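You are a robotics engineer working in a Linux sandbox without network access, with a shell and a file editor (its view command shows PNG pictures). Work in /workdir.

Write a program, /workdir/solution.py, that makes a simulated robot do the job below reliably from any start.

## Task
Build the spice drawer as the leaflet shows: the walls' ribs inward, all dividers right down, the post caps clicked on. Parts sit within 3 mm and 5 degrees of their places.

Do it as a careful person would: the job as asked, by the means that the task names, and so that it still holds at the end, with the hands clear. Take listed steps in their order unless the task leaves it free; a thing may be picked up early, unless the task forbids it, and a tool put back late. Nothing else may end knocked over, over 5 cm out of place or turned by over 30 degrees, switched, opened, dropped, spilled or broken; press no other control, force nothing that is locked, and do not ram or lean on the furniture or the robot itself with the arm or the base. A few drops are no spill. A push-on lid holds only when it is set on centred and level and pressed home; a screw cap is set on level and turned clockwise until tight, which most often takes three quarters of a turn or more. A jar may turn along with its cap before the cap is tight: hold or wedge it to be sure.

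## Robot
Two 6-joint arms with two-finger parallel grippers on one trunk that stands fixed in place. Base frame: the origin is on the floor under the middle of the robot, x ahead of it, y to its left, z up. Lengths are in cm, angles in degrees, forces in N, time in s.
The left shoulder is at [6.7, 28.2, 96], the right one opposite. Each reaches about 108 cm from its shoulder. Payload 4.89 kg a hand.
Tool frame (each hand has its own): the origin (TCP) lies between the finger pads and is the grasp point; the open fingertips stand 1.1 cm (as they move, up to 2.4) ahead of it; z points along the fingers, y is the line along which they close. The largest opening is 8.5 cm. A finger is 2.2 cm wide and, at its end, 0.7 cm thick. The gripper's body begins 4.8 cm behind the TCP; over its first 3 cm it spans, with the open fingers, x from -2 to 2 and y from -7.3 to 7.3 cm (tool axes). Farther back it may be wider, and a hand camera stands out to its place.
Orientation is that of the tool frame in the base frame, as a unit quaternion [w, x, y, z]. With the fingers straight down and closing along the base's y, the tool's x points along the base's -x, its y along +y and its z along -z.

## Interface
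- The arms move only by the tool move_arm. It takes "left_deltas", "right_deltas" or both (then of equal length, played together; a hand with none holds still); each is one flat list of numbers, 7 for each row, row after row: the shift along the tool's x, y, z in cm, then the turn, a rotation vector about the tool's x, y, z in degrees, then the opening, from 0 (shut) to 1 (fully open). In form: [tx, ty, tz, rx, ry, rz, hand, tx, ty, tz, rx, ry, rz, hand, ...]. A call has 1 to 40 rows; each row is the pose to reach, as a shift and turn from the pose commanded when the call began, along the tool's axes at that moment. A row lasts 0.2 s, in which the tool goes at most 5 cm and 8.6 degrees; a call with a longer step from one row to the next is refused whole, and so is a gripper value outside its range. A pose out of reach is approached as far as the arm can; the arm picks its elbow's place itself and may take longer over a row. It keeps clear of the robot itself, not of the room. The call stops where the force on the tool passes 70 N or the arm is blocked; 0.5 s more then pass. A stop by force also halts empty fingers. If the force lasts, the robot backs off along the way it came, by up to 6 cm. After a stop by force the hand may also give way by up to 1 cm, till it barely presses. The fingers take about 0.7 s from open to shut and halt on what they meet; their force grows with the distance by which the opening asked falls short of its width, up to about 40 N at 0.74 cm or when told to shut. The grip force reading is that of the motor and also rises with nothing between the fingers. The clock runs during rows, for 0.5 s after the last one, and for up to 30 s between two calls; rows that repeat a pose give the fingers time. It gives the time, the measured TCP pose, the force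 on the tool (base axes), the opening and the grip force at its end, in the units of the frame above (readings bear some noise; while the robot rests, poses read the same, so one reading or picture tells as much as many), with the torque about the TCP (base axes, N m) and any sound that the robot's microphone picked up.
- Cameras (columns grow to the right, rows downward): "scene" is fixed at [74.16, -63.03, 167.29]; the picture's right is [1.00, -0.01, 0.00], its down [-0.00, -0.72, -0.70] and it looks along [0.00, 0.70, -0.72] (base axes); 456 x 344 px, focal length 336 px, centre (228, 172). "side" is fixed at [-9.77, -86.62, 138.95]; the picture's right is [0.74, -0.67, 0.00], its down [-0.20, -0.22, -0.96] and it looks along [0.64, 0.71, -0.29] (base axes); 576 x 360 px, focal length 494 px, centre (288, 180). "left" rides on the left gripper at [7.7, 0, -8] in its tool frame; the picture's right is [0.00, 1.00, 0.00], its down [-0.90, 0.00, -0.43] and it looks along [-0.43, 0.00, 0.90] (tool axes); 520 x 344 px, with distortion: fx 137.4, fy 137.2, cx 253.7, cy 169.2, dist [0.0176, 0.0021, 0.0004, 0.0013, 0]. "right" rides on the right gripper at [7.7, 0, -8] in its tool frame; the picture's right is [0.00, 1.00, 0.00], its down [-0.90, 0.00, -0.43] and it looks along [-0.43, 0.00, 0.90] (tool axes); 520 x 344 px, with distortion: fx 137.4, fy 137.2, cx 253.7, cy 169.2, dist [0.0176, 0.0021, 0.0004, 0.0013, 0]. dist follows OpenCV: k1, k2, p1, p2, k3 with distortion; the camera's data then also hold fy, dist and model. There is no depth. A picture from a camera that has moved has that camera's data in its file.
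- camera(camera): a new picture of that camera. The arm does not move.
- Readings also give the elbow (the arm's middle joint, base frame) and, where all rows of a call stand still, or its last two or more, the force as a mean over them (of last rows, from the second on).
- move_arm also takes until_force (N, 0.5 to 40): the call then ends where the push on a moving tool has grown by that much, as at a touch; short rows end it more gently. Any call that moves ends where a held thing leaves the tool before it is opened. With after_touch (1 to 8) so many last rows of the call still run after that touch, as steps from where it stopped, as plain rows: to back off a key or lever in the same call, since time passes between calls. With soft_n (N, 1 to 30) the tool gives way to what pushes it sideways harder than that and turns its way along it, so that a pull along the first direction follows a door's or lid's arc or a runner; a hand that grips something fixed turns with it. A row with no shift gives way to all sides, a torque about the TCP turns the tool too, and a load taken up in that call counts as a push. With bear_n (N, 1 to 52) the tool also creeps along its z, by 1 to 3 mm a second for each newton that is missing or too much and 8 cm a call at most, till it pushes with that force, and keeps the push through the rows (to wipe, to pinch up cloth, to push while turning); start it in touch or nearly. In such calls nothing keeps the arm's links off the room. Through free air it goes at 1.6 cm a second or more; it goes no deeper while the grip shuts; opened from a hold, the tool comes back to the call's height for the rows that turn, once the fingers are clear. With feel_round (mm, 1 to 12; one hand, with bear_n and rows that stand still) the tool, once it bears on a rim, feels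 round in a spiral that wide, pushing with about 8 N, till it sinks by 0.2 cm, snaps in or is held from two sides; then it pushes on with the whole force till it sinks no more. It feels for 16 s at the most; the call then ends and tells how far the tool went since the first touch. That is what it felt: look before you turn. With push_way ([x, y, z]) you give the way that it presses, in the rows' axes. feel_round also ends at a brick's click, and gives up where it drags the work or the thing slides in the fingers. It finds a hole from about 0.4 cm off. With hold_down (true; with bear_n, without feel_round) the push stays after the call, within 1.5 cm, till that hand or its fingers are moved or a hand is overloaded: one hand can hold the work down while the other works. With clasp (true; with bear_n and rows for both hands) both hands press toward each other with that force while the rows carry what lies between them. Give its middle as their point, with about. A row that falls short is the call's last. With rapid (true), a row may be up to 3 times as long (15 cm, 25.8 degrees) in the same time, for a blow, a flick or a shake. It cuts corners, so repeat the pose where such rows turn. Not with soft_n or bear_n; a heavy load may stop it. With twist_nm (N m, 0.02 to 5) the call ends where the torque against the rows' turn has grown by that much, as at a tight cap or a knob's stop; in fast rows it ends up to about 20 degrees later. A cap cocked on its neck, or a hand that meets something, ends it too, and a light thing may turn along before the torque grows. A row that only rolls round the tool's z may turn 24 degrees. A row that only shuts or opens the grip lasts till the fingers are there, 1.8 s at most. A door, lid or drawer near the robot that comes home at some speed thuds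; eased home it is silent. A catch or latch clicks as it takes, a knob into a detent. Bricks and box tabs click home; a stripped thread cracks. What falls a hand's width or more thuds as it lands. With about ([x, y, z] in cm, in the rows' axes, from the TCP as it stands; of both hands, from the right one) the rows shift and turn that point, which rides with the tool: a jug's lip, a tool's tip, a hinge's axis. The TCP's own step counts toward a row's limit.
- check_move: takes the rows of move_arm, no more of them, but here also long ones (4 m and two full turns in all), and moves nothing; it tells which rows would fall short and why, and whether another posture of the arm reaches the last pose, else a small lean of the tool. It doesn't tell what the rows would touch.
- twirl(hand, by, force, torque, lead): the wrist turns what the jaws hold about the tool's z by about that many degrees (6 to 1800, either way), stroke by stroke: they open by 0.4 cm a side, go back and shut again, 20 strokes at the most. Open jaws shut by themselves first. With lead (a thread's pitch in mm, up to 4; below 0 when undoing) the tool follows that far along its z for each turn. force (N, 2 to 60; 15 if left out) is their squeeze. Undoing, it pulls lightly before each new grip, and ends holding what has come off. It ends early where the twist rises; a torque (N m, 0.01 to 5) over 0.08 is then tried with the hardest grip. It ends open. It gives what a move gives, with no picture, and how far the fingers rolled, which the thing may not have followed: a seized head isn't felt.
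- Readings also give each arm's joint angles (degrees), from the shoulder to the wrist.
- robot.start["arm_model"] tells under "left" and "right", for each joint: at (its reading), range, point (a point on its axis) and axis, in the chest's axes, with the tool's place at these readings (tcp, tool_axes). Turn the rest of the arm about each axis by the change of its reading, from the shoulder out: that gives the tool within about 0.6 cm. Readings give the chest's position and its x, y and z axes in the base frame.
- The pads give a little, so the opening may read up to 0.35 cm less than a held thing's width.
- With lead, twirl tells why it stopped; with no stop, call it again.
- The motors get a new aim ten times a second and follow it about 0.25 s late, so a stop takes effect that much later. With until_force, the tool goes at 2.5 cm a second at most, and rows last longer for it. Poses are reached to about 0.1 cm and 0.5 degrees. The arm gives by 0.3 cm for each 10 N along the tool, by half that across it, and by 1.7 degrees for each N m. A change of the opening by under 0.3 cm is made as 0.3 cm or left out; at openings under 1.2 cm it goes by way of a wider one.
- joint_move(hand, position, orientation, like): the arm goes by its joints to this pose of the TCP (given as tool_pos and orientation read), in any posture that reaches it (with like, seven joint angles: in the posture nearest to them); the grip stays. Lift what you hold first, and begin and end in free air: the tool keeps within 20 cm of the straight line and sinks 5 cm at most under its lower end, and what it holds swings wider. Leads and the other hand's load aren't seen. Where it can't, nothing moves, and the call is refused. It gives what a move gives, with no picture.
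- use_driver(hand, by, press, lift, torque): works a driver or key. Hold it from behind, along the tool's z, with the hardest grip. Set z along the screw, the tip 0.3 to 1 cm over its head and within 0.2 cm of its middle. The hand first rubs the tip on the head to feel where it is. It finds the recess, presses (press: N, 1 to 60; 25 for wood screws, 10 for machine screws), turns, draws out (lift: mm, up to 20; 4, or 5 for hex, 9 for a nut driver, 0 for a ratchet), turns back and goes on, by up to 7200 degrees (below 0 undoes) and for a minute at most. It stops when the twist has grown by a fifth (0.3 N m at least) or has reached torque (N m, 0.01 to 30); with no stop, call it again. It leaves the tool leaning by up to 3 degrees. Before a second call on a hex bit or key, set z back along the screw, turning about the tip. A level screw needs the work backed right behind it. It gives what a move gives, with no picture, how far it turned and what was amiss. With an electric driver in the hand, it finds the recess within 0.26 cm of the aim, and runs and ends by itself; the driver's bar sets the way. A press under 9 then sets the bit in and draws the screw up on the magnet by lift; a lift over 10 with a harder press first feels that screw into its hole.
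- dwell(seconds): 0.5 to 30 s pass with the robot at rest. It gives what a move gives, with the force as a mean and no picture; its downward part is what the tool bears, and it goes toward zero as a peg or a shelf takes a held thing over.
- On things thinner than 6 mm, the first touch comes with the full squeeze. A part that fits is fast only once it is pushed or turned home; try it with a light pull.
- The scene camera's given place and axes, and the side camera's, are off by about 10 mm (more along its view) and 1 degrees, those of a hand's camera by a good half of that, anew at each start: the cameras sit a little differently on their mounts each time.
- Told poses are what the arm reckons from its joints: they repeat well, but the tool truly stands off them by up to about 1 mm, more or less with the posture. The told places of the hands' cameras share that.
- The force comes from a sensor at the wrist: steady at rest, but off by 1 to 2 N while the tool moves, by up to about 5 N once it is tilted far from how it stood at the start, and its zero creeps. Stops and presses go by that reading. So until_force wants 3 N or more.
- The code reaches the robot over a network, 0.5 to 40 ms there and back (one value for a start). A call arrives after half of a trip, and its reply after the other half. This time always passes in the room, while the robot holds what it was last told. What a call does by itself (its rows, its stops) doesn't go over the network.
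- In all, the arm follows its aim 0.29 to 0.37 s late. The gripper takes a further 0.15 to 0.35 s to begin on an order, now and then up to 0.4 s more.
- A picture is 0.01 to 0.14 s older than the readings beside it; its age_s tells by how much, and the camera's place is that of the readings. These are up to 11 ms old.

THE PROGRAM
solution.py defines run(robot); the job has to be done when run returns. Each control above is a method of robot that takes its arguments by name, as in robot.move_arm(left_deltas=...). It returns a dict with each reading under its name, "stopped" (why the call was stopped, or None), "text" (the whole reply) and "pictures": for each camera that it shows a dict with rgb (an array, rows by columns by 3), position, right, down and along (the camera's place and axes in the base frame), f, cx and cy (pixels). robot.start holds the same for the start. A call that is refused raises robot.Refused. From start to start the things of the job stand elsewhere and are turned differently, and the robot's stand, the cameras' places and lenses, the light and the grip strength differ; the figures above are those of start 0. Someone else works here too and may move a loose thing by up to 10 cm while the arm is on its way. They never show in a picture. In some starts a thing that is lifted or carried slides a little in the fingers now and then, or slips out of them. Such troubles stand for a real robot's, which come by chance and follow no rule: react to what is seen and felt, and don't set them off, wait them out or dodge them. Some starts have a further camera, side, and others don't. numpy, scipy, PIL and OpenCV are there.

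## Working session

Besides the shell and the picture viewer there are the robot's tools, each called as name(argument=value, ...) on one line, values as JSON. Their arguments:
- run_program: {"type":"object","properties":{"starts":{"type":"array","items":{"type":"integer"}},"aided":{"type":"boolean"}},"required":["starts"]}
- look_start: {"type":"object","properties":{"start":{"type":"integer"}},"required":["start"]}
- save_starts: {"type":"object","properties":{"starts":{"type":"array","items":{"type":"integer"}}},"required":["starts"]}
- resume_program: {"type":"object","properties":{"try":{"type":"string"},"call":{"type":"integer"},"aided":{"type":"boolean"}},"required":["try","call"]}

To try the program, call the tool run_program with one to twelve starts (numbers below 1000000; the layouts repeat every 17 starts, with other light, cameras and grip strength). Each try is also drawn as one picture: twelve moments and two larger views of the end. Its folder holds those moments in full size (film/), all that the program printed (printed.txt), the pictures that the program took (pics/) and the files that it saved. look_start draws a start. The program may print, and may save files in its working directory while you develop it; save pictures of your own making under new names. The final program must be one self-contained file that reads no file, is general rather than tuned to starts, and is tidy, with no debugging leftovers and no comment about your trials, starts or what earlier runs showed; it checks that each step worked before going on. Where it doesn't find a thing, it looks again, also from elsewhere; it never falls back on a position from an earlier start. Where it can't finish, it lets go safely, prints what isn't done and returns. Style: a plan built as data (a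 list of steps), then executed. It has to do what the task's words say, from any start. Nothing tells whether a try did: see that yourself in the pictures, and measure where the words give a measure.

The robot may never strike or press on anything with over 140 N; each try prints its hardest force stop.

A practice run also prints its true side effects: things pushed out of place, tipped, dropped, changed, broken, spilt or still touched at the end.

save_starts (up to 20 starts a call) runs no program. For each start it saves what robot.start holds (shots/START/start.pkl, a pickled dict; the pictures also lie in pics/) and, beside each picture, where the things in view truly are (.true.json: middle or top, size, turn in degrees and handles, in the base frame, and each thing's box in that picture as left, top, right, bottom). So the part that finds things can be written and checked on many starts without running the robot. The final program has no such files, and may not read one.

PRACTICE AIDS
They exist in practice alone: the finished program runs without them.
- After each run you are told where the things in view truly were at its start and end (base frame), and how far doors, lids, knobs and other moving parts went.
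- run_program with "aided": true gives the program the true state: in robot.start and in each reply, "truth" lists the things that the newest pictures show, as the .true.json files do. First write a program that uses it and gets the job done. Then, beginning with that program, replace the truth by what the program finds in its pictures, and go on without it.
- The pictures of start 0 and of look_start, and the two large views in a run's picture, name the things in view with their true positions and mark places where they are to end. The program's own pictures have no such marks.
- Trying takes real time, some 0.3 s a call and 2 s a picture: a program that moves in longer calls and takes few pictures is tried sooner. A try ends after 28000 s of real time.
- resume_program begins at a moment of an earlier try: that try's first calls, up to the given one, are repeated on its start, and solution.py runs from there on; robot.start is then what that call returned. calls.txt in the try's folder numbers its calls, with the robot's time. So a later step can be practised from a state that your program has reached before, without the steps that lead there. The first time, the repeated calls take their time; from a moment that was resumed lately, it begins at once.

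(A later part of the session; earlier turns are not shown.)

```bash
cd /workdir; cat src/40_vision.py src/50_cell.py
```

```text
# ------------------------------------------------------------------------------------ vision

def squares(v):
    """The six distinct products of a vector's components."""
    return v[..., [0, 1, 2, 0, 0, 1]] * v[..., [0, 1, 2, 1, 2, 2]]


class View:
    """An undistorted picture of a hand camera, with the arms that stood in it."""

    def __init__(self, picture, arm, arms):
        u, _, v = np.linalg.svd(np.array([picture[k] for k in ("right", "down", "along")]))
        self.told = arm.bias @ frame(*(u @ v), np.array(picture["position"], float))
        self.mount, self.arms = arm.mount, arms
        self.lens = np.array([[picture["f"], 0, picture["cx"]],
                              [0, picture["fy"], picture["cy"]], [0, 0, 1]])
        rgb = np.asarray(picture["rgb"], np.float32)
        maps = cv2.initUndistortRectifyMap(self.lens, np.array(picture["dist"], float), None,
                                           self.lens, rgb.shape[1::-1], cv2.CV_32FC1)
        self.image = cv2.remap(rgb, *maps, cv2.INTER_CUBIC,
                               borderMode=cv2.BORDER_REPLICATE)
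        self.filled = cv2.erode(cv2.remap(np.ones_like(maps[0]), *maps, cv2.INTER_NEAREST),
                                np.ones((7, 7)), borderValue=0)
        steps = length(self.image[2:] - self.image[:-2]) / 2
        self.faint = 1.5 + 1.5 * np.percentile(steps, 30)

    @property
    def pose(self):
        return self.told @ self.mount.pose

    def project(self, points):
        scaled = carry(np.linalg.inv(self.pose), points) @ self.lens.T
        return np.where(scaled[..., 2:] > 1, scaled[..., :2] / np.maximum(scaled[..., 2:], 1), -9)

    @staticmethod
    def sample(image, pixels, how=cv2.INTER_LINEAR):
        return cv2.remap(image, pixels.astype(np.float32), None, how)

    def shows(self, points, directions, solids):
        """Which of these edge points are in sight."""
        eye = spot(self.pose)
        seen = ((self.sample(self.filled, self.project(points)[None])[0] > 0.5)
                & (abs(dot(unit(points - eye), directions)) < 0.96))
        seen[seen] = ~screened(eye, points[seen], np.concatenate([self.arms, solids]))
        return seen

    def slant(self, points, directions):
        """Where edge points lie in the picture, which way the edge and its normal run there,
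        and by how many pixels the edge moves for each cm."""
        pixels = self.project(points)
        rates = (self.project(points[:, None] + 0.01 * np.eye(3)) - pixels[:, None]) / 0.01
        along = unit((directions[:, :, None] * rates).sum(1))
        across = along[:, ::-1] * (-1, 1)
        return pixels, along, across, dot(rates, across[:, None])

    def match(self, points, directions, reach):
        """Seeks the picture's edge beside each edge point. Gives the offset in pixels, how sure
        the match is, and the rates of slant."""
        pixels, along, across, rates = self.slant(points, directions)
        steps = np.arange(-reach - 1, reach + 1.1, 0.5)
        line = pixels[:, None] + steps[:, None] * across[:, None]
        strips = [self.sample(self.image, line + k * along[:, None], cv2.INTER_CUBIC)
                  for k in (-1, 0, 1)]
        profile = sum(strips) / 3
        slope = length(profile[:, 2:] - profile[:, :-2])
        skew = length(strips[2] - strips[0])[:, 2:-2] / 2
        left, middle, right = slope[:, :-2], slope[:, 1:-1], slope[:, 2:]
        sure = np.maximum(middle - 2 * skew - self.faint / 2, 0)
        sure = sure / (sure + self.faint * reach ** 2 / 2.25) * (middle >= left) * (middle > right)
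        best = np.arange(len(points)), (sure * np.exp(-(steps[2:-2] / reach) ** 2)).argmax(1)
        bulge = np.minimum(left - 2 * middle + right, -1e-6)[best]
        offset = steps[2:-2][best[1]] + np.clip((left - right)[best] / bulge, -1, 1) / 4
        return offset, sure[best], rates

    def edge_tensors(self, blur):
        """For each pixel, a quadratic form that tells how well a direction in space runs along
        the picture's edge there."""
        smooth = cv2.GaussianBlur(self.image, (0, 0), 0.7)
        dy, dx = np.gradient(smooth, axis=(0, 1))
        slope = np.sqrt(dot(dx, dx) + dot(dy, dy))
        angle = np.arctan2(2 * dot(dx, dy), dot(dx, dx) - dot(dy, dy)) / 2
        pixels = np.dstack(np.indices(slope.shape)[::-1])
        across = np.dstack([np.cos(angle), np.sin(angle)])
        crest = ((slope >= self.sample(slope, pixels + across))
                 & (slope >= self.sample(slope, pixels - across))
                 & (slope > self.faint) & (self.filled > 0))
        to_room = self.pose[:3, :3] @ np.linalg.inv(self.lens)
        rays = unit(vector(*pixels[crest].T, 1) @ to_room.T)
        normals = unit(np.cross(rays, vector(-across[crest, 1], across[crest, 0]) @ to_room.T))
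        weight = (1 - self.faint / slope[crest]) * ~screened(
            spot(self.pose), spot(self.pose) + 22 * rays, swollen(self.arms, 0.3))
        tensors = np.zeros((*slope.shape, 6), np.float32)
        tensors[crest] = weight[:, None] * (squares(np.cross(normals, rays)) - squares(normals))
        return cv2.GaussianBlur(tensors, (0, 0), blur) * 2.5 * blur


def leverage(pose, points, rates):
    """The pixels by which edges move for each cm and degree of a twist of the pose."""
    rates = rates @ pose[:3, :3]
    return np.hstack([rates, np.radians(np.cross(carry(np.linalg.inv(pose), points), rates))])


def sightings(part, view, solids, reach):
    points, directions = placed(part.kind.edges, part.pose)
    seen = view.shows(points, directions, solids)
    if not seen.any():
        return points[seen], np.zeros(0), np.zeros(0), points[seen]
    return points[seen], *view.match(points[seen], directions[seen], reach)


def refine(doubts, views, others, reaches=(3, 2, 1.5)):
    """Fits the poses of parts and camera mounts to the pictures' edges. Doubts gives, for each
    of them, how far it may be off along and about its own axes. Others may hide them."""
    things = list(doubts)
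    parts = [thing for thing in things if thing.kind]
    first = np.array([thing.pose for thing in things])
    stiffness = np.concatenate([doubts[thing] for thing in things]) ** -2.0
    for reach in reaches:
        solids = np.concatenate([others, *(part.boxes for part in parts)])
        found = []
        for view in views:
            for part in parts:
                points, offset, sure, rates = sightings(part, view, solids, reach)
                levers = np.zeros((len(points), len(things), 6))
                levers[:, things.index(part)] = leverage(part.pose, points, rates)
                if view.mount in doubts:
                    levers[:, things.index(view.mount)] = -leverage(view.pose, points, rates)
                found.append((levers.reshape(-1, 6 * len(things)), offset, sure))
        levers, offset, sure = (np.concatenate(column) for column in zip(*found))
        moved = to_twist(between(first, np.array([thing.pose for thing in things]))).ravel()
        step = np.zeros(len(moved))
        for softness in (0.6, 0.4, 0.3, 0.25, 0.2):
            weight = 2 * sure / (1 + ((offset - levers @ step) / (softness * reach)) ** 2)
            step = np.linalg.solve(levers.T * weight @ levers + np.diag(stiffness),
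                                   levers.T * weight @ offset - stiffness * moved)
        for thing, twist in zip(things, step.reshape(-1, 6)):
            thing.pose = thing.pose @ from_twist(twist)


def evidence(part, views, others):
    """How many of the part's edge points the pictures confirm, and how many they show."""
    solids = np.concatenate([others, part.boxes])
    found = [sightings(part, view, solids, 1.5) for view in views]
    return (sum(sure @ np.exp(-(offset / 0.9) ** 2) for _, offset, sure, _ in found),
            sum(len(points) for points, *_ in found))


def quality(part, views, others):
    confirmed, shown = evidence(part, views, others)
    return confirmed / (shown + 10)


def settle(part, doubt, views, others, tries=8, flips=np.eye(4)[None]):
    """Fits a part from several first guesses and keeps the best fit. Returns its quality."""
    scatter = np.random.default_rng(0).uniform(-1, 1, (tries, 6)) * doubt
    scatter *= np.linspace(0, 1.5, tries)[:, None] ** 0.5
    fits = [Thing(part.kind, pose) for pose in chain(part.pose, flips, from_twist(scatter))]
    for fit in fits:
        refine({fit: doubt}, views, others, (5, 3, 2, 1.5))
    part.pose = max(fits, key=lambda fit: np.dot(evidence(fit, views, others), (1, -0.25))).pose
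    refine({part: doubt}, views, others, (1.5, 1.5))
    return quality(part, views, others)


def right_colour(kind, poses, views):
    """For each pose, whether the colour seen there suits the kind."""
    crown = shift(x=np.linspace(-0.3, 0.3, 5) * kind.length, z=kind.height - 0.2)
    points = spot(poses[:, None] @ (shift(z=np.arange(2, 7)) if kind is POST else crown))
    warmth = []
    for view in views:
        red, _, blue = np.moveaxis(view.sample(view.image, view.project(points)), -1, 0)
        seen = view.shows(points.reshape(-1, 3), 0 * UP, view.arms).reshape(red.shape)
        warmth.append(np.where(seen, (red - blue) / (red + blue + 20), np.nan))
    warmth = np.ma.masked_invalid(np.hstack(warmth))
    wood = (warmth > 0.12).mean(1).filled(np.nan)
    return wood > 0.4 if kind.wooden else wood < (0.85 if kind is POST else 0.5)


class EdgeField:
    """The edges of several pictures, cast back into the space over a patch of the worktop."""

    def __init__(self, views, low, high, pitch=0.25, blur=1.0):
        self.views, self.pitch = views, pitch
        self.tensors = [view.edge_tensors(blur) for view in views]
        self.xs, self.ys = (np.arange(a, b, pitch) for a, b in zip(low, high))
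        self.layers = {}

    def layer(self, level):
        if level not in self.layers:
            grid = vector(self.xs[:, None], self.ys, WORKTOP + level * self.pitch)
            self.layers[level] = sum(view.sample(tensors, view.project(grid))
                                     for view, tensors in zip(self.views, self.tensors))
        return self.layers[level]

    def response(self, kind, attitude):
        """How well the pictures bear out a part in this attitude at each spot of the patch."""
        part = Thing(kind, attitude)
        points, directions = placed(kind.outline, attitude)
        eyes = part.middle + spot(turn(z=np.arange(6) * 60) @ shift(12, 0, 22))
        shown = np.mean([~screened(eye, points, part.boxes) for eye in eyes], 0) ** 2
        cells = np.round((points - WORKTOP * UP) / self.pitch).astype(int)
        forms = (squares(directions) * (1, 1, 1, 2, 2, 2)).astype(np.float32)
        margin, size = abs(cells[:, :2]).max(), (len(self.xs), len(self.ys))
        total, fields = np.zeros(np.add(size, 2 * margin), np.float32), {}
        for (i, j, level), form, share in zip(cells, forms, shown):
            if share > 0.2:
                key = (level, *form.round(2))
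                if key not in fields:
                    fields[key] = self.layer(level) @ form
                total[margin - i:margin - i + size[0], margin - j:margin - j + size[1]] += (
                    np.float32(share) * fields[key])
        return total[margin:-margin, margin:-margin] / shown[shown > 0.2].sum()

    def candidates(self, kind, attitudes, count, spacing=1.0):
        """The likeliest poses of a part, best first."""
        best = np.full((len(self.xs), len(self.ys)), -9, np.float32)
        choice = np.zeros(best.shape, int)
        for k, attitude in enumerate(attitudes):
            response = self.response(kind, attitude)
            choice[response > best] = k
            best = np.maximum(best, response)
        window = np.ones((2 * round(spacing / self.pitch) + 1,) * 2)
        i, j = np.nonzero(best >= cv2.dilate(best, window))
        order = np.argsort(-best[i, j])[:count]
        i, j = i[order], j[order]
        return shift(self.xs[i], self.ys[j]) @ attitudes[choice[i, j]]
# ------------------------------------------------------------------------------------ moving

class Cell:
    """The robot and what it knows to stand around it."""

    def __init__(self, robot):
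        self.robot = robot
        self.arms = [Arm(robot, "left"), Arm(robot, "right")]
        self.parts, self.base, self.layout = [], None, None
        self.fixed = np.array([box((50, 150), 200, (0, WORKTOP + 10)),
                               box((75, 150), 200, (WORKTOP + 50, 250))])
        self.random = np.random.default_rng(0)

    def other(self, arm):
        return self.arms[self.arms[0] is arm]

    def solids(self, without=()):
        things = [thing for thing in (self.base, *self.parts) if thing and thing not in without]
        return np.concatenate([self.fixed, *(thing.boxes for thing in things)])

    def sweep(self, arm, poses):
        """The boxes of the arm, its hand and its load at each of the tool poses."""
        if not arm.held:
            return arm.sweep(poses, arm.opening)
        load = poses[:, None] @ arm.hold @ arm.held.kind.solids
        return np.concatenate([arm.sweep(poses, arm.gap), load], 1)

    def room(self, arm, poses, alone=False):
        """The arm's distance from everything else at each pose; -1 where it cannot get."""
        others = [self.solids([arm.held])]
        if not alone:
            others.append(swollen(self.other(arm).boxes(), 1.5))
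        free = clearance(self.sweep(arm, poses), np.concatenate(others))
        return np.where(arm.posture(poses)[1], free, -1)

    def park(self, arm):
        berth = shift(48, 50 * arm.side, WORKTOP + 26) @ turn(y=-15) @ DOWN
        if length(spot(arm.aim) - spot(berth)) > 1:
            self.follow_route(arm, berth)

    def make_way(self, arm, poses):
        """Parks the other arm if it is idle and stands where this one is going."""
        other = self.other(arm)
        if not other.held and clearance(self.sweep(arm, poses), other.boxes(), 5).min() < 4:
            self.park(other)

    def waypoints(self, arm, ends, count):
        """Free poses above, behind and between the two ends of a way."""
        backs, ups = grid((0, -4, -10), (3, 6, 9, 13))
        near = [*chain(shift(backs, 0, ups), ends), *chain(ends, shift(z=[-4, -9]))]
        first, last = arm.posture(ends)[0]
        shares = self.random.uniform(-0.4, 1.4, (count, 1)).clip(0, 1)
        angles = first + shares * (last - first)
        angles[:, 3:5] *= self.random.uniform(0, 1.2, (count, 1)).clip(0, 1)
        back = -4 if arm.held and count < 100 else -20
        offsets = self.random.uniform((back, -12, -3), (4, 12, 14), (count, 3))
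        poses = np.concatenate([near, shift(*offsets.T) @ arm.skeleton(angles)[0]])
        if arm.held:
            x, y, _ = spot(between(self.layout, poses @ arm.hold)).T
            poses = poses[(x > -15) & (abs(y) < 42)]
        return poses[self.room(arm, poses) > 0.5]

    def route(self, arm, goal, count):
        """The rows of a free way to the goal through a roadmap, or None."""
        ends = np.array([arm.aim, goal])
        nodes = np.concatenate([ends, self.waypoints(arm, ends, count)]) if count else ends
        angles, slack = arm.posture(nodes)[0], self.room(arm, ends) - 0.15
        cost = 2 + np.maximum(length(spot(nodes)[:, None] - spot(nodes)) / 4.5,
                              length(angles[:, None, 3:] - angles[:, 3:]) * 7.3)

        def leg(i, j, shares):
            return arm.skeleton(angles[i] + shares[:, None] * (angles[j] - angles[i]))[0]

        def passable(i, j):
            poses = leg(i, j, np.linspace(0, 1, int(4 * cost[i, j])))
            away = length(spot(poses)[:, None] - spot(ends))
            return (self.room(arm, poses) > np.minimum((slack + 0.1 * away).min(1), 1.5)).all()

        checked = set()
        for _ in range(4 * count + 1):
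            before = shortest_path(cost, indices=1, return_predecessors=True)[1]
            if before[0] < 0:
                return None
            legs = [(0, before[0])]
            while legs[-1][1] != 1:
                legs.append((legs[-1][1], before[legs[-1][1]]))
            for i, j in legs:
                if (i, j) not in checked and not passable(i, j):
                    cost[i, j] = cost[j, i] = np.inf
                    break
                checked.add((i, j))
            else:
                pace, fine = 0.75 if arm.held else 1, np.linspace(0, 1, 40)
                return np.concatenate([leg(i, j, eased(leg(i, j, fine), pace)) for i, j in legs])
        return None

    def follow_route(self, arm, goal, counts=(0, 30, 100, 250)):
        for count in counts if self.room(arm, goal[None])[0] > 0 else ():
            rows = self.route(arm, goal, count)
            if rows is not None:
                return arm.glide(rows)
        raise NoWay(f"the {arm.name} arm has no free way")

    def travel(self, arm, goal, **options):
        """Takes the tool through free air to the goal, with the other arm out of the way."""
        first, last = arm.posture(np.array([arm.aim, goal]))[0]
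        poses = arm.skeleton(np.linspace(first, last, 8))[0]
        self.make_way(arm, chain(shift(z=[0, 6]), poses))
        self.follow_route(arm, goal, **options)

    def back_out(self, arm, distance=5):
        """Draws the hand straight back or up, whichever leaves it more room."""
        steps = np.linspace(0.2, 1, 5) * distance
        ways = [arm.aim @ shift(z=-steps), shift(z=steps) @ arm.aim,
                shift(-0.5 * steps, 0, steps) @ arm.aim, shift(x=-steps) @ arm.aim]
        rooms = np.array([self.room(arm, way) for way in ways])
        way = ways[np.argmax(rooms.mean(1) + 3 * rooms.min(1) - np.arange(4) * 0.3)]
        arm.feel(way[-1], 25)
```

```bash
cd /workdir; cat src/60_looking.py src/65_grasping.py
```

```text
# ----------------------------------------------------------------------------------- looking
# How far a pose may be off, along and about the thing's own axes.

FLAT_DOUBT = (0.4, 0.4, 0.02, 0.02, 0.02, 1)
HELD_DOUBT = (0.4, 0.1, 0.4, 0.7, 3, 0.7)
HOME_DOUBT = (0.2, 0.1, 0.4, 1, 1.5, 1)
MOUNT_DOUBT = (0.7,) * 6
SWAY_DOUBT = (0.08, 0.08, 0.05, 0.08, 0.08, 0.08)
SEEN = 0.3
BASE_ATTITUDES = shift(z=WORKTOP + 1.6) @ turn(z=np.arange(-30, 31, 5))

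# Tool places of the survey on either side of the base: x, y, turn and forward tilt.
STATIONS = [(-8, 10, 0, 0), (-8, 26, 0, 0), (-8, 42, 0, 0), (2, 41, 0, 5), (2, 27, 0, 5),
            (8, 32, 0, 25), (4, 7, 0, 25), (-7, 7, 70, 0), (-7, 18, 150, 0), (-9, 35, 150, 0)]


def loose_doubt(kind):
    if kind is CAP:
        return 0.5, 0.5, 0.002, 0.01, 0.01, 0.01
    return (0.5, 0.5, 0.5, 6, 6, 10) if kind is POST else (0.8, 0.4, 0.15, 4, 0.5, 1)


def attitudes(kind, fallen):
    """The ways a part may stand or lie, in families that are sought one by one."""
    def resting(levels, yaws, tips):
        poses = chain(turn(z=yaws), tips, shift(z=-kind.height / 2))
        poses = shift(z=WORKTOP - lowest(poses[:, None] @ kind.solids)) @ poses
        return chain(shift(z=levels), poses)

    if kind is CAP:
        return [resting([0, 1.6], 0, np.eye(4))]
    if kind is POST:
        rolls = turn(z=[0, 22, 45, 67])
        return [resting([0, 0.4, 1.6], np.arange(0, 90, 15), np.eye(4)),
                resting([0], np.arange(0, 360, 12), chain(turn(y=28), rolls)),
                resting([0, 0.7], np.arange(0, 360, 10), turn(y=[70, 80])),
                resting([0, 0.8, 1.6], np.arange(0, 180, 9), turn(y=90))]
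    if not fallen:
        return [resting([0.6], np.arange(-2.1, 2.2, 0.7), np.eye(4))]
    return [resting([0, 1.6], np.arange(0, 180, 2), np.eye(4)),
            resting([0, 1.6], np.arange(0, 180, 2), turn(x=90))]


def nearest(views, part, count=8):
    """The views that see the part's middle from closest by."""
    views = [view for view in views if view.shows(part.middle[None], 0 * UP, view.arms)[0]] or views
    return sorted(views, key=lambda view: length(spot(view.pose) - part.middle))[:count]


class Scene(Cell):
    """Finds the parts and keeps track of them."""

    def __init__(self, robot):
        super().__init__(robot)
        self.built = []

    def shoot(self, arm):
        picture = self.robot.camera(camera=arm.name)["pictures"][arm.name]
        arm.view = View(picture, arm, np.concatenate([one.boxes() for one in self.arms]))
        return arm.view

    def tour(self, arm, poses):
        """Takes a picture from each of the tool poses that the arm can get to."""
        views = []
        for pose in poses:
            if self.room(arm, pose[None], alone=True)[0] > 1:
                self.travel(arm, pose)
                views.append(self.shoot(arm))
        return views

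    def survey(self, stray=0):
        views = []
        for arm in self.arms:
            x, y, yaw, tilt = (STATIONS + stray * self.random.uniform(
                (-4, -4, -25, 0), (2, 4, 25, 15), (len(STATIONS), 4))).T
            stations = shift(x, y * arm.side, 15) @ turn(z=-yaw * arm.side) @ turn(y=-tilt) @ DOWN
            arm.grip(WIDEST)
            views += self.tour(arm, self.layout @ stations)
            self.park(arm)
        return views

    def find_base(self):
        for y in (36, 22):
            views = [view for arm in self.arms for view in
                     self.tour(arm, [shift(54, y * arm.side, WORKTOP + 26) @ turn(y=-25) @ DOWN])]
            field = EdgeField(views, (40, -60), (120, 60), pitch=0.5, blur=2.5)
            poses = field.candidates(BASE, BASE_ATTITUDES, count=5, spacing=3)
            marks = []
            for pose in poses:
                base = Thing(BASE, pose)
                for view in views:
                    view.mount = Thing(None, np.eye(4))
                refine({base: (2, 2, 0.01, 0.01, 0.01, 3), **{v.mount: MOUNT_DOUBT for v in views}},
                       views, NOTHING, (6, 4, 3, 2, 1.5))
                marks.append((quality(base, views, NOTHING), base))
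            mark, base = max(marks, key=lambda pair: pair[0])
            if mark > 0.42:
                return base
        raise Trouble("the base is not to be seen")

    def calibrate(self, views):
        """Finds how each camera sits on its hand, and brings both arms' readings to agree."""
        seen = []
        for arm in self.arms:
            own = [view for view in views if view.mount is arm.mount]
            fits = []
            for reaches in ((16, 12, 10, 8, 6, 4), (10, 8, 6, 6, 4, 4), (6, 5, 4)):
                base, arm.mount.pose = Thing(BASE, self.base.pose), np.eye(4)
                refine({base: (2, 2, 0.04, 0.01, 0.01, 3), arm.mount: MOUNT_DOUBT}, own, NOTHING,
                       (*reaches, 3, 2, 1.5, 1.5))
                fits.append((quality(base, own, NOTHING), base.pose, arm.mount.pose))
            mark, pose, arm.mount.pose = max(fits, key=lambda fit: fit[0])
            if mark < 0.45:
                raise Trouble(f"the {arm.name} camera does not show the base well")
            seen.append(pose)
        self.base.pose = seen[0] @ from_twist(to_twist(between(*seen)) / 2)
        for arm, pose in zip(self.arms, seen):
            change = self.base.pose @ np.linalg.inv(pose)
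            arm.bias, arm.aim = change @ arm.bias, change @ arm.aim
            for view in views:
                if view.mount is arm.mount:
                    view.told = change @ view.told

    def get_bearings(self):
        """Finds the base, calibrates the cameras on it and finds all the parts."""
        base = self.find_base()
        self.base, self.layout = base, base.pose
        self.fixed = self.layout @ np.array([box((-22, 25), 200, (-2, 8.5)), *FURNITURE])
        views = self.survey()
        self.calibrate(views)
        self.layout = base.pose
        self.fixed = self.layout @ np.concatenate([FURNITURE, STANDS])
        self.parts = []
        self.take_stock(views)
        if self.missing():
            self.take_stock(self.survey(stray=1))

    def shape(self, without=None):
        """The base with what is built on it."""
        shape = BASE
        for kind, number in self.built:
            if (kind, number) != without:
                shape = shape.joined(kind, HOMES[kind][number])
        return shape

    def find_frame(self, views):
        """Fits the base to new views, and seeks it farther off if it has been moved."""
        others, middle = self.solids([self.base]), spot(self.base.pose)[:2]
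        fits = [Thing(self.base.kind, self.base.pose)]
        marks = [settle(fits[0], FLAT_DOUBT, views, others, 3)]
        if marks[0] < SEEN:
            field = EdgeField(views, middle - 14, middle + 14, pitch=0.5, blur=2.5)
            for pose in field.candidates(self.base.kind, BASE_ATTITUDES, count=4, spacing=2):
                fits.append(Thing(self.base.kind, pose))
                marks.append(settle(fits[-1], np.multiply(FLAT_DOUBT, 2), views, self.fixed, 3))
        if max(marks) < 0.8 * SEEN:
            raise Lost("the base is not to be seen")
        self.base.pose = fits[np.argmax(marks)].pose

    def missing(self):
        kinds = [kind for kind, homes in HOMES.items() for _ in homes]
        for kind in [part.kind for part in self.parts] + [kind for kind, _ in self.built]:
            kinds.remove(kind)
        return kinds

    def take_stock(self, views):
        """Checks the known parts in the views of a survey and seeks the missing ones."""
        self.find_frame(nearest(views, self.base))
        for part in list(self.parts):
            mark = settle(part, loose_doubt(part.kind), nearest(views, part), self.solids([part]), 2)
            if mark < SEEN:
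                self.parts.remove(part)
        middle = spot(self.layout)[:2]
        field = EdgeField(views, middle - (23, 58), middle + (24, 50))
        for kinds, fallen in ((WALLS + DIVIDERS, False), ((CAP,), False), ((POST,), False),
                              (WALLS + DIVIDERS, True)):
            self.detect(field, [kind for kind in kinds if kind in self.missing()], fallen)

    def detect(self, field, kinds, fallen):
        """Takes on the best fitting guesses for missing parts, one by one."""
        families = [(kind, field.candidates(kind, poses, 400))
                    for kind in kinds for poses in attitudes(kind, fallen)]
        families = [(kind, poses[right_colour(kind, poses, field.views)])
                    for kind, poses in families]
        pool, idle = [], 0
        while idle < 3 and any(kind in self.missing() for kind in kinds):
            known = np.concatenate([self.layout @ FURNITURE, self.base.boxes,
                                    *(part.boxes for part in self.parts)])

            def free(kind, poses):
                apart = clearance(poses[:, None] @ kind.solids[:1], known)
                back = spot(between(self.layout, poses @ shift(z=kind.height / 2)))[:, 0]
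                return (apart > min(-0.5, -0.35 * kind.width)) & (back < 22.3) & (kind in self.missing())

            for k, (kind, poses) in enumerate(families):
                poses = poses[free(kind, poses)]
                families[k] = kind, poses[4:]
                for pose in poses[:4]:
                    pool.append(Thing(kind, pose))
                    settle(pool[-1], loose_doubt(kind), nearest(field.views, pool[-1], 6),
                           self.solids(), 1, kind.flips[::2])
            pool = [part for part in pool if free(part.kind, part.pose[None])[0]]
            marks = [quality(part, nearest(field.views, part), self.solids()) for part in pool]
            ranks = [mark * part.kind.length ** 0.5 * (mark > SEEN)
                     for mark, part in zip(marks, pool)]
            idle += 1
            if any(ranks):
                part, idle = pool.pop(np.argmax(ranks)), 0
                upright = part.pose[2, 2] > 0.98
                settle(part, loose_doubt(part.kind), nearest(field.views, part), self.solids(), 6,
                       part.kind.flips[::2] if upright else part.kind.flips)
                self.parts.append(part)

    def insight(self, view, thing, solids):
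        """What a view would tell about a thing's pose, as an information matrix."""
        edges = thing.kind.edges[::len(thing.kind.edges) // 120 + 1]
        points, directions = placed(edges, thing.pose)
        seen = view.shows(points, directions, solids)
        rates = view.slant(points[seen], directions[seen])[3]
        levers = leverage(thing.pose, points[seen],
                          rates * np.minimum(1, 10 / (length(rates)[:, None] + 1e-9)))
        return levers.T @ levers

    def look(self, arm, things, count, views=(), avoid=()):
        """Takes pictures of the things from places that tell most about the first of them."""
        views, solids = list(views), self.solids()
        known = [np.diag([4.0, 4, 4, 0.1, 0.1, 0.1]) + sum(self.insight(v, thing, solids) for v in views)
                 for thing in things]
        poses = self.vantages(arm, things[0], avoid)
        gains = []
        for pose, boxes in zip(poses, arm.sweep(poses, arm.opening)):
            view = copy.copy(arm.view)
            view.told, view.arms = pose @ CAMERA, np.concatenate([boxes, self.other(arm).boxes()])
            gains.append([self.insight(view, thing, solids) for thing in things])
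        count += len(views)
        for _ in range(min(count + 2, len(poses))):
            if len(views) == count:
                break
            worth = np.linalg.slogdet(np.array(known) + gains)[1] @ (1, 0.3)[:len(things)]
            angles = arm.posture(poses)[0] - arm.posture(arm.aim)[0]
            best = np.argmax(worth - 0.8 * length(angles))
            try:
                self.travel(arm, poses[best], counts=(0, 30))
                views.append(self.shoot(arm))
                known = np.array(known) + gains[best]
            except NoWay:
                pass
            poses, gains = np.delete(poses, best, 0), np.delete(gains, best, 0)
        return views

    def vantages(self, arm, thing, avoid):
        """Free tool poses from which the hand's camera has the thing before it."""
        heading, tilt, yaw, across, above, distance = self.random.uniform(
            (-130, 0, -160, -0.7, -0.6, 0), (130, 60, 160, 0.7, 0.05, 1), (1500, 6)).T
        distance = 12 + 0.15 * thing.kind.length + 25 * distance ** 2
        poses = turn(z=heading) @ turn(y=-tilt) @ turn(z=yaw - heading) @ DOWN
        sight = shift(*(unit(vector(across, above, 1)) * distance[:, None]).T)
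        poses = shift(*(thing.middle - spot(poses @ CAMERA @ sight)).T) @ poses
        poses = poses[arm.posture(poses)[1]]
        poses = poses[self.room(arm, poses, alone=True) > 2]
        if len(avoid):
            poses = poses[clearance(arm.sweep(poses, arm.opening), avoid, 5) > 4.5]
        return poses[:90]
# ---------------------------------------------------------------------------------- grasping

APPROACH = 5.5


def headroom(kind, pose, solids):
    """How far a part has to rise from a pose to be clear of the solids."""
    rises = np.arange(2.5, 10.1, 0.5)
    clear = clearance(shift(z=rises)[:, None] @ pose @ kind.solids, solids) > 0.95
    return rises[np.argmax(clear)]


def awkwardness(arm, tools, opening, solids, rise):
    """For each tool pose, how hard it is to come in along the fingers and to rise from there."""
    ways = [*(tools @ shift(z=-back) for back in np.linspace(0, APPROACH, 4)),
            *(shift(z=up) @ tools for up in np.linspace(rise, 0, 3, endpoint=False))]
    angles, reached = arm.posture(np.array(ways))
    cost = np.where(reached.all(0), 8 * np.maximum(0.65 - angles[..., 2].min(0), 0), np.inf)
    margins = np.r_[[0.5] * 4, [0] * 8, [0.3] * 4][:, None, None]
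    for way in ways:
        left = np.isfinite(cost)
        if left.any():
            room = clearance(swollen(arm.sweep(way[left], opening), margins), solids, 0.5)
            cost[left] += np.where(room > 0.1, 0.2 / np.maximum(room, 0.1) - 0.4, np.inf)
    return cost


class Grasps:
    """The tool poses at which a kind of part can be gripped, in the part's axes, and what
    speaks against each."""

    def __init__(self, kind):
        if kind is POST:
            z, push, tilt = grid((5.8, 4.9, 4, 3, 2, 1.2, 0.4), (1, 0.3, -0.45), range(-120, 121, 15))
            x, flaws = 0, abs(tilt) / 60 + (1 - push) ** 2 + abs(z - 4.5) / 4
        elif kind is CAP:
            tilt, lift = grid(range(-48, 49, 6), (0.3, 0.55))
            x, push = -np.sin(np.radians(tilt)), 0
            z, flaws = lift + 1.1 * abs(x), abs(tilt) / 30 + 6 * (lift - 0.3)
        else:
            x, depth, tilt = grid(np.arange(-3, 4) * 2.91, (2.9, 1.8), range(-48, 49, 8))
            z, push = kind.height - depth, 0
            flaws = abs(tilt) / 30 + (x / 5.8) ** 2 + 2.9 - depth
        tools = shift(x, 0, z) @ turn(y=tilt) @ DOWN @ shift(z=push - fingertip(kind.width))
        self.tools = chain(kind.flips[::2], tools)
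        self.flaws = np.resize(flaws, len(self.tools))
        self.kind, self.opening = kind, kind.width + 1

    def costs(self, arm, pose, solids, wanted=True):
        """For each grasp, its cost with the part at a pose and the best spin of the part."""
        spins = self.kind.spins
        wanted = np.broadcast_to(wanted, len(self.tools))
        costs = np.full((len(spins), len(self.tools)), np.inf)
        costs[:, wanted] = awkwardness(
            arm, chain(pose, spins, self.tools[wanted]), self.opening,
            np.concatenate([solids, pose @ self.kind.solids]),
            headroom(self.kind, pose, solids)).reshape(len(spins), -1)
        return costs.min(0), spins[costs.argmin(0)]


GRASPS = {kind: Grasps(kind) for kind in HOMES}
```

```bash
cd /workdir; cat src/70_handling.py src/75_building.py src/80_plan.py; cat dev/x_log.py build.sh
```

```text
# ---------------------------------------------------------------------------------- handling
# A place is a pose in the base's axes.

AWKWARD = 6


class Handler(Scene):
    """Takes parts up and sets them down."""

    def costs(self, part, pose):
        """For each arm and grasp, the cost of taking the part from a pose or setting it there."""
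        solids = self.solids([part])
        return np.array([GRASPS[part.kind].costs(arm, pose, solids)[0] for arm in self.arms])

    def rests(self, part, count=40):
        """Free places on or beside the base where a part can be left for a while."""
        kind = part.kind
        x, y, yaw = grid(np.arange(-15, 7, 3), np.arange(-42, 43, 6), np.arange(0, 360, 45))
        level = np.where((abs(x) < 10) & (abs(y) < 13), 0, -1.6)
        stance = shift(z=1.4) @ turn(y=90) @ shift(z=-3.5) if kind is POST else np.eye(4)
        places = shift(x, y, level) @ turn(z=yaw) @ stance
        places = places[(yaw < 360 / len(kind.spins)) | (kind is POST)]
        boxes = (shift(z=1.2) @ self.base.pose @ places)[:, None] @ kind.solids
        inland = spot(between(self.layout, boxes))[:, 0, 0] > -15.5
        places = places[inland & (clearance(boxes, self.solids([part])) > 1.15)]
        order = np.argsort(length(spot(places)) + self.random.uniform(0, 12, len(places)))
        return places[order[:count]]

    def scheme(self, part, place):
        """The arm and grasp that take a part to a place, and the rest that it needs on the way
        for a new grip, if any."""
        flaws = GRASPS[part.kind].flaws
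        taking = self.costs(part, part.pose) + flaws
        setting = self.costs(part, self.base.pose @ place)
        options = [(taking + setting, None)]
        if options[0][0].min() > AWKWARD:
            for rest in self.rests(part):
                resting = self.costs(part, self.base.pose @ rest)
                options.append((taking + resting + (resting + flaws + setting).min() + 2, rest))
        costs, rest = min(options, key=lambda option: option[0].min())
        if np.isinf(costs.min()):
            raise Lost(f"no grip takes a {part.kind.name} to its place")
        arm, grasp = np.unravel_index(costs.argmin(), costs.shape)
        return self.arms[arm], grasp, rest

    def locate(self, part, views):
        """Fits a loose part to new views of it."""
        others = self.solids([part])
        mark = settle(part, loose_doubt(part.kind), views, others, 3)
        confirmed, shown = evidence(part, views[-1:], others)
        if mark < SEEN or confirmed < 0.2 * shown - 3:
            raise Lost(f"a {part.kind.name} is not where it was")
        part.pose = shift(z=max(WORKTOP - lowest(part.boxes), 0)) @ part.pose

    def clasp(self, arm, tool, width):
        """Moves in along the fingers and shuts them on something of that width."""
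        arm.glide(arm.line(tool @ shift(z=-3), 0.4))
        if arm.feel(tool, 6, 0.15) > 0.35:
            raise Lost(f"the {arm.name} hand met something on its way in")
        opening = arm.opening
        arm.grip(0)
        if not width - 0.5 < arm.gap < width + 0.3 or arm.gap < 0.3:
            arm.grip(opening)
            raise Lost(f"the {arm.name} hand missed its grip")

    def take(self, arm, part, grasp, views):
        grasps = GRASPS[part.kind]
        solids = self.solids([part])
        tool = grasps.costs(arm, part.pose, solids)[1][grasp] @ grasps.tools[grasp]
        arm.grip(grasps.opening)
        self.travel(arm, part.pose @ tool @ shift(z=-APPROACH))
        self.locate(part, [*views, self.shoot(arm)])
        self.clasp(arm, part.pose @ tool, part.kind.width)
        arm.held, arm.hold = part, np.linalg.inv(tool)
        if arm.feel(shift(z=headroom(part.kind, part.pose, solids)) @ arm.aim, 20, 0.2) > 0.5:
            raise Trouble(f"a {part.kind.name} is stuck")

    def fetch(self, part, place):
        """Takes a part up with a grip that suits the place. Returns the arm."""
        for _ in range(3):
            views = self.look(self.scheme(part, place)[0], [part], 2)
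            self.locate(part, views)
            arm, grasp, rest = self.scheme(part, place)
            self.take(arm, part, grasp, views)
            if rest is None:
                return arm
            self.leave(arm, rest)
        raise Trouble(f"no good grip on a {part.kind.name} was found")

    def aim_at(self, arm, place):
        """The place as the held part is best turned for it, that turn's cost and the headroom."""
        part = arm.held
        places, solids = place @ part.kind.spins, self.solids([part])
        rise = headroom(part.kind, self.base.pose @ place, solids)
        costs = awkwardness(arm, self.tool_at(arm, places), GRASPS[part.kind].opening, solids, rise)
        return places[costs.argmin()], costs.min(), rise

    def tool_at(self, arm, place):
        return self.base.pose @ place @ np.linalg.inv(arm.hold)

    def hover(self, arm, place):
        """Holds the part over a place and measures it against the base with both cameras.
        Returns the place as the part is turned for it, and the height."""
        part = arm.held
        for _ in range(3):
            place, cost, rise = self.aim_at(arm, place)
            if np.isinf(cost):
                raise Trouble(f"the grip on a {part.kind.name} does not suit its place")
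            tools = shift(z=[rise, rise / 2, 0]) @ self.tool_at(arm, place)
            way = self.sweep(arm, np.array([*tools, tools[-1] @ shift(z=-APPROACH)]))
            self.travel(arm, tools[0])
            views = self.look(self.other(arm), [part, self.base], 2, [self.shoot(arm)],
                              np.concatenate(way))
            if self.measure(part, HELD_DOUBT, views) < SEEN / 2:
                raise Lost(f"a {part.kind.name} is not where it was gripped")
            arm.hold = between(arm.pose, part.pose)
            miss = to_twist(between(tools[-1], self.tool_at(arm, place)))
            if length(miss[:3]) < 1 and length(miss[3:]) < 4:
                return place, rise
        raise Trouble(f"a {part.kind.name} does not hold still in the fingers")

    def measure(self, part, doubt, views):
        """Fits a part and the base together, so that their offset comes out precisely.
        Returns the quality of the part's fit."""
        first = part.pose
        self.find_frame(views)
        if settle(part, doubt, views, self.solids([part]), 5) < SEEN:
            fit = Thing(part.kind, first)
            settle(fit, 3 * np.array(doubt), views, self.solids([part]), 16)
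            if quality(fit, views, self.solids([part])) > 1.3 * quality(part, views, self.solids([part])):
                part.pose = fit.pose
        for view in views[1:]:
            view.mount = Thing(None, view.mount.pose)
        refine({part: doubt, self.base: FLAT_DOUBT, **{view.mount: SWAY_DOUBT for view in views[1:]}},
               views, self.solids([part, self.base]), (2, 1.5, 1.5))
        return quality(part, views, self.solids([part]))

    def let_go(self, arm):
        opening, arm.held = GRASPS[arm.held.kind].opening, None
        arm.grip(opening)
        arm.feel(arm.aim @ shift(z=-APPROACH), 10, 0.3)

    def leave(self, arm, rest):
        """Sets the held part down at a rest."""
        rest = self.hover(arm, rest)[0]
        tool = self.tool_at(arm, rest)
        arm.glide(arm.line(shift(z=1.5) @ tool, 0.3))
        if arm.feel(shift(z=-0.3) @ tool, 4) > 0.8:
            raise Trouble("something is in the way of a part being set down")
        arm.held.pose = self.base.pose @ rest
        self.let_go(arm)

    def put_aside(self, arm):
        """Gets rid of the held part: at a rest, or else straight down till it touches."""
        self.back_out(arm)
        rests = self.rests(arm.held)
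        costs = np.array([self.aim_at(arm, rest)[1] for rest in rests])
        for rest in rests[np.argsort(costs)[:2]]:
            try:
                return self.leave(arm, rest)
            except Trouble:
                if not arm.held:
                    return None
        arm.feel(shift(z=WORKTOP - lowest(arm.held.boxes)) @ arm.aim, 4, 0.2)
        return self.let_go(arm)

    def free_hands(self):
        for arm in self.arms:
            if arm.held:
                self.put_aside(arm)
            elif arm.aim[2, 3] < WORKTOP + 18:
                self.back_out(arm)
        for arm in sorted(self.arms, key=lambda arm: -arm.aim[2, 3]):
            self.park(arm)
# ---------------------------------------------------------------------------------- building

# Small side steps, along and about the part's axes, by which a blocked part seeks its way in.
JOGS = from_twist([(x, y, 0, 0, 0, yaw) for x, y, yaw in
                   [(0, 0, 0), (0, 0.09, 0), (0, -0.09, 0), (0, 0, 0.4), (0, 0, -0.4),
                    (0.12, 0, 0), (-0.12, 0, 0)]])

# Poses of the shut hand over a point that it presses on, with the lowest edge of its tips there.
TAMPS = chain(turn(z=np.arange(0, 360, 30)),
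              [turn(y=tilt) @ shift(x=-np.sign(tilt)) for tilt in range(-45, 46, 15)],
              DOWN @ shift(z=-fingertip(0)))


class Builder(Handler):
    """Puts the drawer together."""

    def assign(self, kind, numbers):
        """The loose part and the home that are easiest to pair, with a view to the others."""
        parts = [part for part in self.parts if part.kind is kind]
        if not parts:
            raise Lost(f"a {kind.name} is missing")
        taking = np.array([self.costs(part, part.pose) for part in parts]) + GRASPS[kind].flaws
        setting = np.array([self.costs(parts[0], self.base.pose @ HOMES[kind][number])
                            for number in numbers])
        costs = np.minimum((taking[:, None] + setting).min((2, 3)),
                           np.minimum(taking.min((1, 2)), 20)[:, None] + 2 * AWKWARD)
        i, j = min(zip(*linear_sum_assignment(costs)), key=costs.__getitem__)
        return parts[i], numbers[j]

    def insert(self, arm, home):
        """Lowers the held part into its home, trying a little aside where it is blocked."""
        for _ in range(3):
            place, rise = self.hover(arm, home)
            height = rise - 0.5
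            for jog in JOGS:
                tool = self.tool_at(arm, place @ jog)
                arm.glide(arm.line(shift(z=height) @ tool, 0.1))
                left = arm.feel(shift(z=-0.3) @ tool, 8) - 0.3
                if left < 0.35:
                    return place
                height = left + 0.5
            arm.feel(shift(z=rise) @ tool, 20)
        raise Trouble(f"a {arm.held.kind.name} does not go in")

    def tamp(self, part, home):
        """Presses on the top of a part with shut fingers. Returns how far it still stands out."""
        kind, heights = part.kind, []
        for x in (-0.25 * kind.length, 0.25 * kind.length) if kind.width < 1 else (0,):
            crown = shift(x, 0, kind.top)
            tools, solids = shift(z=0.6) @ part.pose @ crown @ TAMPS, self.solids()
            costs = np.array([awkwardness(arm, tools, 0, solids, 3) + 6 * (1 + tools[:, 2, 2])
                              for arm in self.arms])
            if np.isinf(costs.min()):
                raise Trouble(f"no hand can press on a {kind.name}")
            arm, best = np.unravel_index(costs.argmin(), costs.shape)
            arm, home_tool = self.arms[arm], self.base.pose @ home @ crown @ TAMPS[best]
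            arm.grip(0)
            self.travel(arm, shift(z=3) @ tools[best])
            arm.feel(shift(z=home_tool[2, 3] - tools[best][2, 3] - 0.5) @ tools[best], 4)
            heights.append(arm.press(55 if kind is CAP else 20)[2, 3] - home_tool[2, 3])
            arm.glide(arm.line(shift(z=3) @ tools[best], 0.3))
        return max(heights, key=abs)

    def astray(self, part, place):
        """How far a part's edges are from their place at the most, sideways and upward."""
        points = part.kind.edges[:, :3]
        offsets = carry(part.pose, points) - carry(self.base.pose @ place, points)
        return length(offsets[:, :2]).max(), offsets[:, 2].max()

    def install(self, kind, numbers):
        """Builds in a part of this kind at each of these homes."""
        while todo := [number for number in numbers if (kind, number) not in self.built]:
            part, number = self.assign(kind, todo)
            arm = self.fetch(part, HOMES[kind][number])
            clicks = arm.clicks
            place = self.insert(arm, HOMES[kind][number])
            arm.press(35 if kind is CAP else 8)
            self.let_go(arm)
            part.pose = self.base.pose @ place
            views = self.look(self.other(arm), [part, self.base], 1,
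                              [self.shoot(arm), self.shoot(self.other(arm))])
            mark = self.measure(part, HOME_DOUBT, views)
            aside, above = self.astray(part, place)
            if mark < SEEN / 2 or aside > 0.8:
                raise Lost(f"a {kind.name} is not in its place")
            if (arm.clicks == clicks if kind is CAP else above > 0.25) and self.tamp(part, place) > 0.25:
                raise Trouble(f"a {kind.name} does not go right down")
            self.parts.remove(part)
            self.built.append((kind, number))
            self.base.kind = self.shape()

    def stage_caps(self):
        """Puts the caps that lie behind or before the base onto it."""
        for cap in [part for part in self.parts if part.kind is CAP]:
            x, y, _ = spot(between(self.base.pose, cap.pose))
            if abs(x) > 14 and abs(y) < 21:
                spots = shift(x=-5, y=np.sign(y) * np.array([5, -5, 0]))
                free = clearance((shift(z=3) @ self.base.pose @ spots)[:, None] @ swollen(CAP.solids, 1),
                                 np.concatenate([part.boxes for part in self.parts]), 3)
                rest = spots[np.argmax(free)]
                self.leave(self.fetch(cap, rest), rest)

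    def slide(self, distance):
        """Moves the frame by its near wall till it is that much nearer than it was laid out."""
        goal = self.layout @ shift(x=-min(distance, max(self.layout[0, 3] - 71.5, 0)))
        grasps, wall = GRASPS[LONG_WALL], HOMES[LONG_WALL][0]
        costs = np.array([sum(grasps.costs(arm, pose @ wall, self.solids([self.base]))[0]
                              for pose in (self.base.pose, goal)) for arm in self.arms])
        costs += 5 * grasps.flaws
        arm, grasp = np.unravel_index(costs.argmin(), costs.shape)
        arm, handle = self.arms[arm], wall @ grasps.tools[grasp]
        arm.grip(grasps.opening)
        self.travel(arm, self.base.pose @ handle @ shift(z=-APPROACH))
        self.find_frame([self.shoot(arm)])
        self.make_way(arm, (goal @ handle)[None])
        self.clasp(arm, self.base.pose @ handle, LONG_WALL.width)
        arm.feel(goal @ handle, 25, 0.1)
        motion = arm.pose @ np.linalg.inv(self.base.pose @ handle)
        for part in self.parts:
            if inside(spot(shift(z=-1) @ part.pose)[None], self.base.boxes[:1])[0]:
                part.pose = motion @ part.pose
        self.base.pose = self.base.pose @ from_twist(
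            to_twist(between(self.base.pose, motion @ self.base.pose)) * (1, 1, 0, 0, 0, 1))
        arm.grip(grasps.opening)
        arm.feel(arm.aim @ shift(z=-APPROACH), 10, 0.3)
        self.find_frame([self.shoot(arm)])
        if length(spot(self.base.pose) - spot(goal)) > 0.6:
            raise Trouble("the frame did not follow the hand")

    def attempt(self, action, *details):
        """Carries out a step of the plan; after trouble, looks round afresh and goes on."""
        for tries_left in range(6, -1, -1):
            try:
                if tries_left < 6:
                    self.free_hands()
                    if self.parts:
                        self.take_stock(self.survey(stray=tries_left < 5))
                return action(self, *details)
            except Trouble:
                if not tries_left:
                    raise
# -------------------------------------------------------------------------------------- plan

PLAN = [
    ("find the base and the parts", Builder.get_bearings),
    ("fetch the caps from behind the base", Builder.stage_caps),
    ("set in the four posts", Builder.install, POST, [0, 1, 2, 3]),
    ("slide in the near long wall", Builder.install, LONG_WALL, [0]),
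    ("draw the frame within reach", Builder.slide, 10),
    ("slide in the far long wall", Builder.install, LONG_WALL, [1]),
    ("slide in the short walls", Builder.install, SHORT_WALL, [0, 1]),
    ("push the frame back", Builder.slide, 3.5),
    ("click on the four caps", Builder.install, CAP, [0, 1, 2, 3]),
    ("slide in the long dividers", Builder.install, LONG_DIVIDER, [0, 1, 2]),
    ("slide in the cross dividers", Builder.install, CROSS_DIVIDER, [0, 1, 2, 3]),
]


def run(robot):
    builder = Builder(robot)
    for number, (_, action, *details) in enumerate(PLAN):
        try:
            builder.attempt(action, *details)
        except Trouble as trouble:
            print(f"Stopped, as {trouble}. Not done:", "; ".join(step[0] for step in PLAN[number:]))
            break
    try:
        builder.free_hands()
    except Trouble as trouble:
        print(f"The hands are not clear, as {trouble}.")
import time, pickle, functools, traceback
np.set_printoptions(precision=2, suppress=True, linewidth=200)
_T0 = time.time(); _S = {'clock': 0, 'n': 0, 'depth': 0, 'pics': 0, 'truth': None, 'B': None}
_LOG = open('log.txt', 'w')
def _log(*a):
    print(f"[{_S['clock']:6.1f} c{_S['n']}]" + ' ' * _S['depth'], *a, flush=True, file=_LOG)
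    if a[0] in ('!!', 'STOP', 'END real') and _S.setdefault('said', 0) < 8 or a[0] == 'END real': _S['said'] += 1; print(f"c{_S['n']}", *[str(x)[:110] for x in a])
class _Spy:
    def __init__(s, r): s.r, s.start, s.Refused = r, r.start, r.Refused
    def move_arm(s, **k):
        _S['n'] += 1; o = s.r.move_arm(**k); _S['clock'] = o['clock']
        h = [l for l in o['text'].split('\n') if 'heard' in l]
        if h: _log('SOUND', h)
        if o['stopped'] and 'as much as was asked' not in o['stopped']: _log('STOP', o['stopped'])
        return o
    def camera(s, **k):
        _S['n'] += 1; o = s.r.camera(**k); _S['pics'] += 1; _S['truth'] = o.get('truth'); return o
def _f(x):
    if isinstance(x, Arm): return x.name
    if isinstance(x, Thing): return f"{x.kind.name}@{spot(x.pose)}"
    if isinstance(x, Kind): return x.name
    if isinstance(x, np.ndarray) and x.shape == (4, 4): return str(spot(x))
    if isinstance(x, (list, tuple)): return '[' + ','.join(map(_f, x)) + ']' if len(x) < 5 else f'<{len(x)}>'
    if isinstance(x, View): return 'v'
    if isinstance(x, float): return f'{x:.2f}'
    return str(x)
def _wrap(cls, name, after=None):
    fn = getattr(cls, name)
    @functools.wraps(fn)
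    def w(self, *a, **k):
        _log(name, *map(_f, a)); _S['depth'] += 1
        try:
            o = fn(self, *a, **k)
            if after: after(self, o, *a)
            return o
        except Trouble as e:
            if not getattr(e, 'said', 0): e.said = 1; _log('!!', type(e).__name__, e)
            raise
        finally: _S['depth'] -= 1
    setattr(cls, name, w)
def _tilt(T): return f"{np.degrees(np.arccos(-T[2,2])):.0f}"
def _after_scheme(s, o, part, place):
    G = GRASPS[part.kind]; T = G.tools[o[1]] @ shift(z=fingertip(part.kind.width))
    _log('->', o[0].name, f'x{T[0,3]:.1f} z{T[2,3]:.1f} t{np.degrees(np.arctan2(-T[0,2],-T[2,2])):.0f}', 'rest', _f(o[2]))
_measure = Handler.measure
def _meas(s, part, doubt, views):
    p0, b0 = part.pose, s.base.pose
    dump = dict(views=[dict(told=v.told, mount=v.mount.pose, arms=v.arms, lens=v.lens, image=v.image.clip(0, 255).round().astype(np.uint8), filled=v.filled.astype(np.uint8), faint=v.faint) for v in views],
                kind=part.kind.name, pose=p0, base=b0, built=[(k.name, n) for k, n in s.built], others=s.solids([part, s.base]), doubt=doubt, truth=_S['truth'])
    try: return _measure(s, part, doubt, views)
    finally:
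        dump.update(pose1=part.pose, base1=s.base.pose); pickle.dump(dump, open(f"m{_S['n']:04d}.pkl", 'wb'))
        _log('measure', len(views), 'part', to_twist(between(p0, part.pose)), 'base', to_twist(between(b0, s.base.pose))[[0, 1, 5]],
             f'q {quality(part, views, s.solids([part])):.2f} {quality(s.base, views, s.solids([s.base])):.2f}', 'rel', to_twist(between(s.base.pose, part.pose))[:3])
Handler.measure = _meas
_locate = Handler.locate
def _loc(s, part, views):
    p0 = part.pose
    try: _locate(s, part, views)
    finally: _log('locate', to_twist(between(p0, part.pose)), f'q {quality(part, views, s.solids([part])):.2f}', np.array(evidence(part, views[-1:], s.solids([part]))))
Handler.locate = _loc
_grip = Arm.grip
def _gr(s, o):
    _grip(s, o)
    if o == 0: _log('gap', s.gap, s.reply[s.name + '_finger_force'], 'F', s.reply[s.name + '_wrist_force'])
Arm.grip = _gr
_press = Arm.press
def _pr(s, f):
    z = s.pose[2, 3]; o = _press(s, f); _log('press', f, f'sank {z - o[2, 3]:.2f}'); return o
Arm.press = _pr
_feel = Arm.feel
def _fe(s, goal, force, pace=0.1):
    o = _feel(s, goal, force, pace)
    if s.reply['stopped'] or o > 0.45: _log(f'feel {force} left {o:.2f}', 'F', s.reply[s.name + '_wrist_force'], 'T', s.reply[s.name + '_ft_torque'], 'miss', spot(s.pose) - spot(goal))
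    return o
Arm.feel = _fe
for _n in 'get_bearings stage_caps install slide fetch take leave hover insert let_go free_hands put_aside review'.split():
    if hasattr(Builder, _n): _wrap([c for c in Builder.__mro__ if _n in c.__dict__][0], _n)
_wrap(Handler, 'scheme', _after_scheme)
_wrap(Builder, 'tamp', lambda s, o, *a: _log('tamp height', f'{o:.2f}'))
_wrap(Builder, 'astray', lambda s, o, *a: _log('astray', np.array(o)))
_wrap(Scene, 'take_stock', lambda s, o, *a: _log('stock', [k.name for k in s.missing()], [(p.kind.name, to_twist(between(s.layout, p.pose)).round(1).tolist()) for p in s.parts]))
PLAN = [(w, getattr(Builder, a.__name__), *d) for w, a, *d in PLAN]
_run = run
def run(robot):
    try: _run(_Spy(robot))
    finally: _log('END real', round(time.time() - _T0), 'pics', _S['pics'])
#!/bin/bash
# build.sh [dev files...]
cd /workdir; python - "$@" <<'P'
import sys,glob
fs=sorted(glob.glob('src/*.py'))+sys.argv[1:]
open('solution.py','w').write('\n\n\n'.join(open(f).read().strip('\n') for f in fs)+'\n')
P
python -m py_compile solution.py; wc -l solution.py
```

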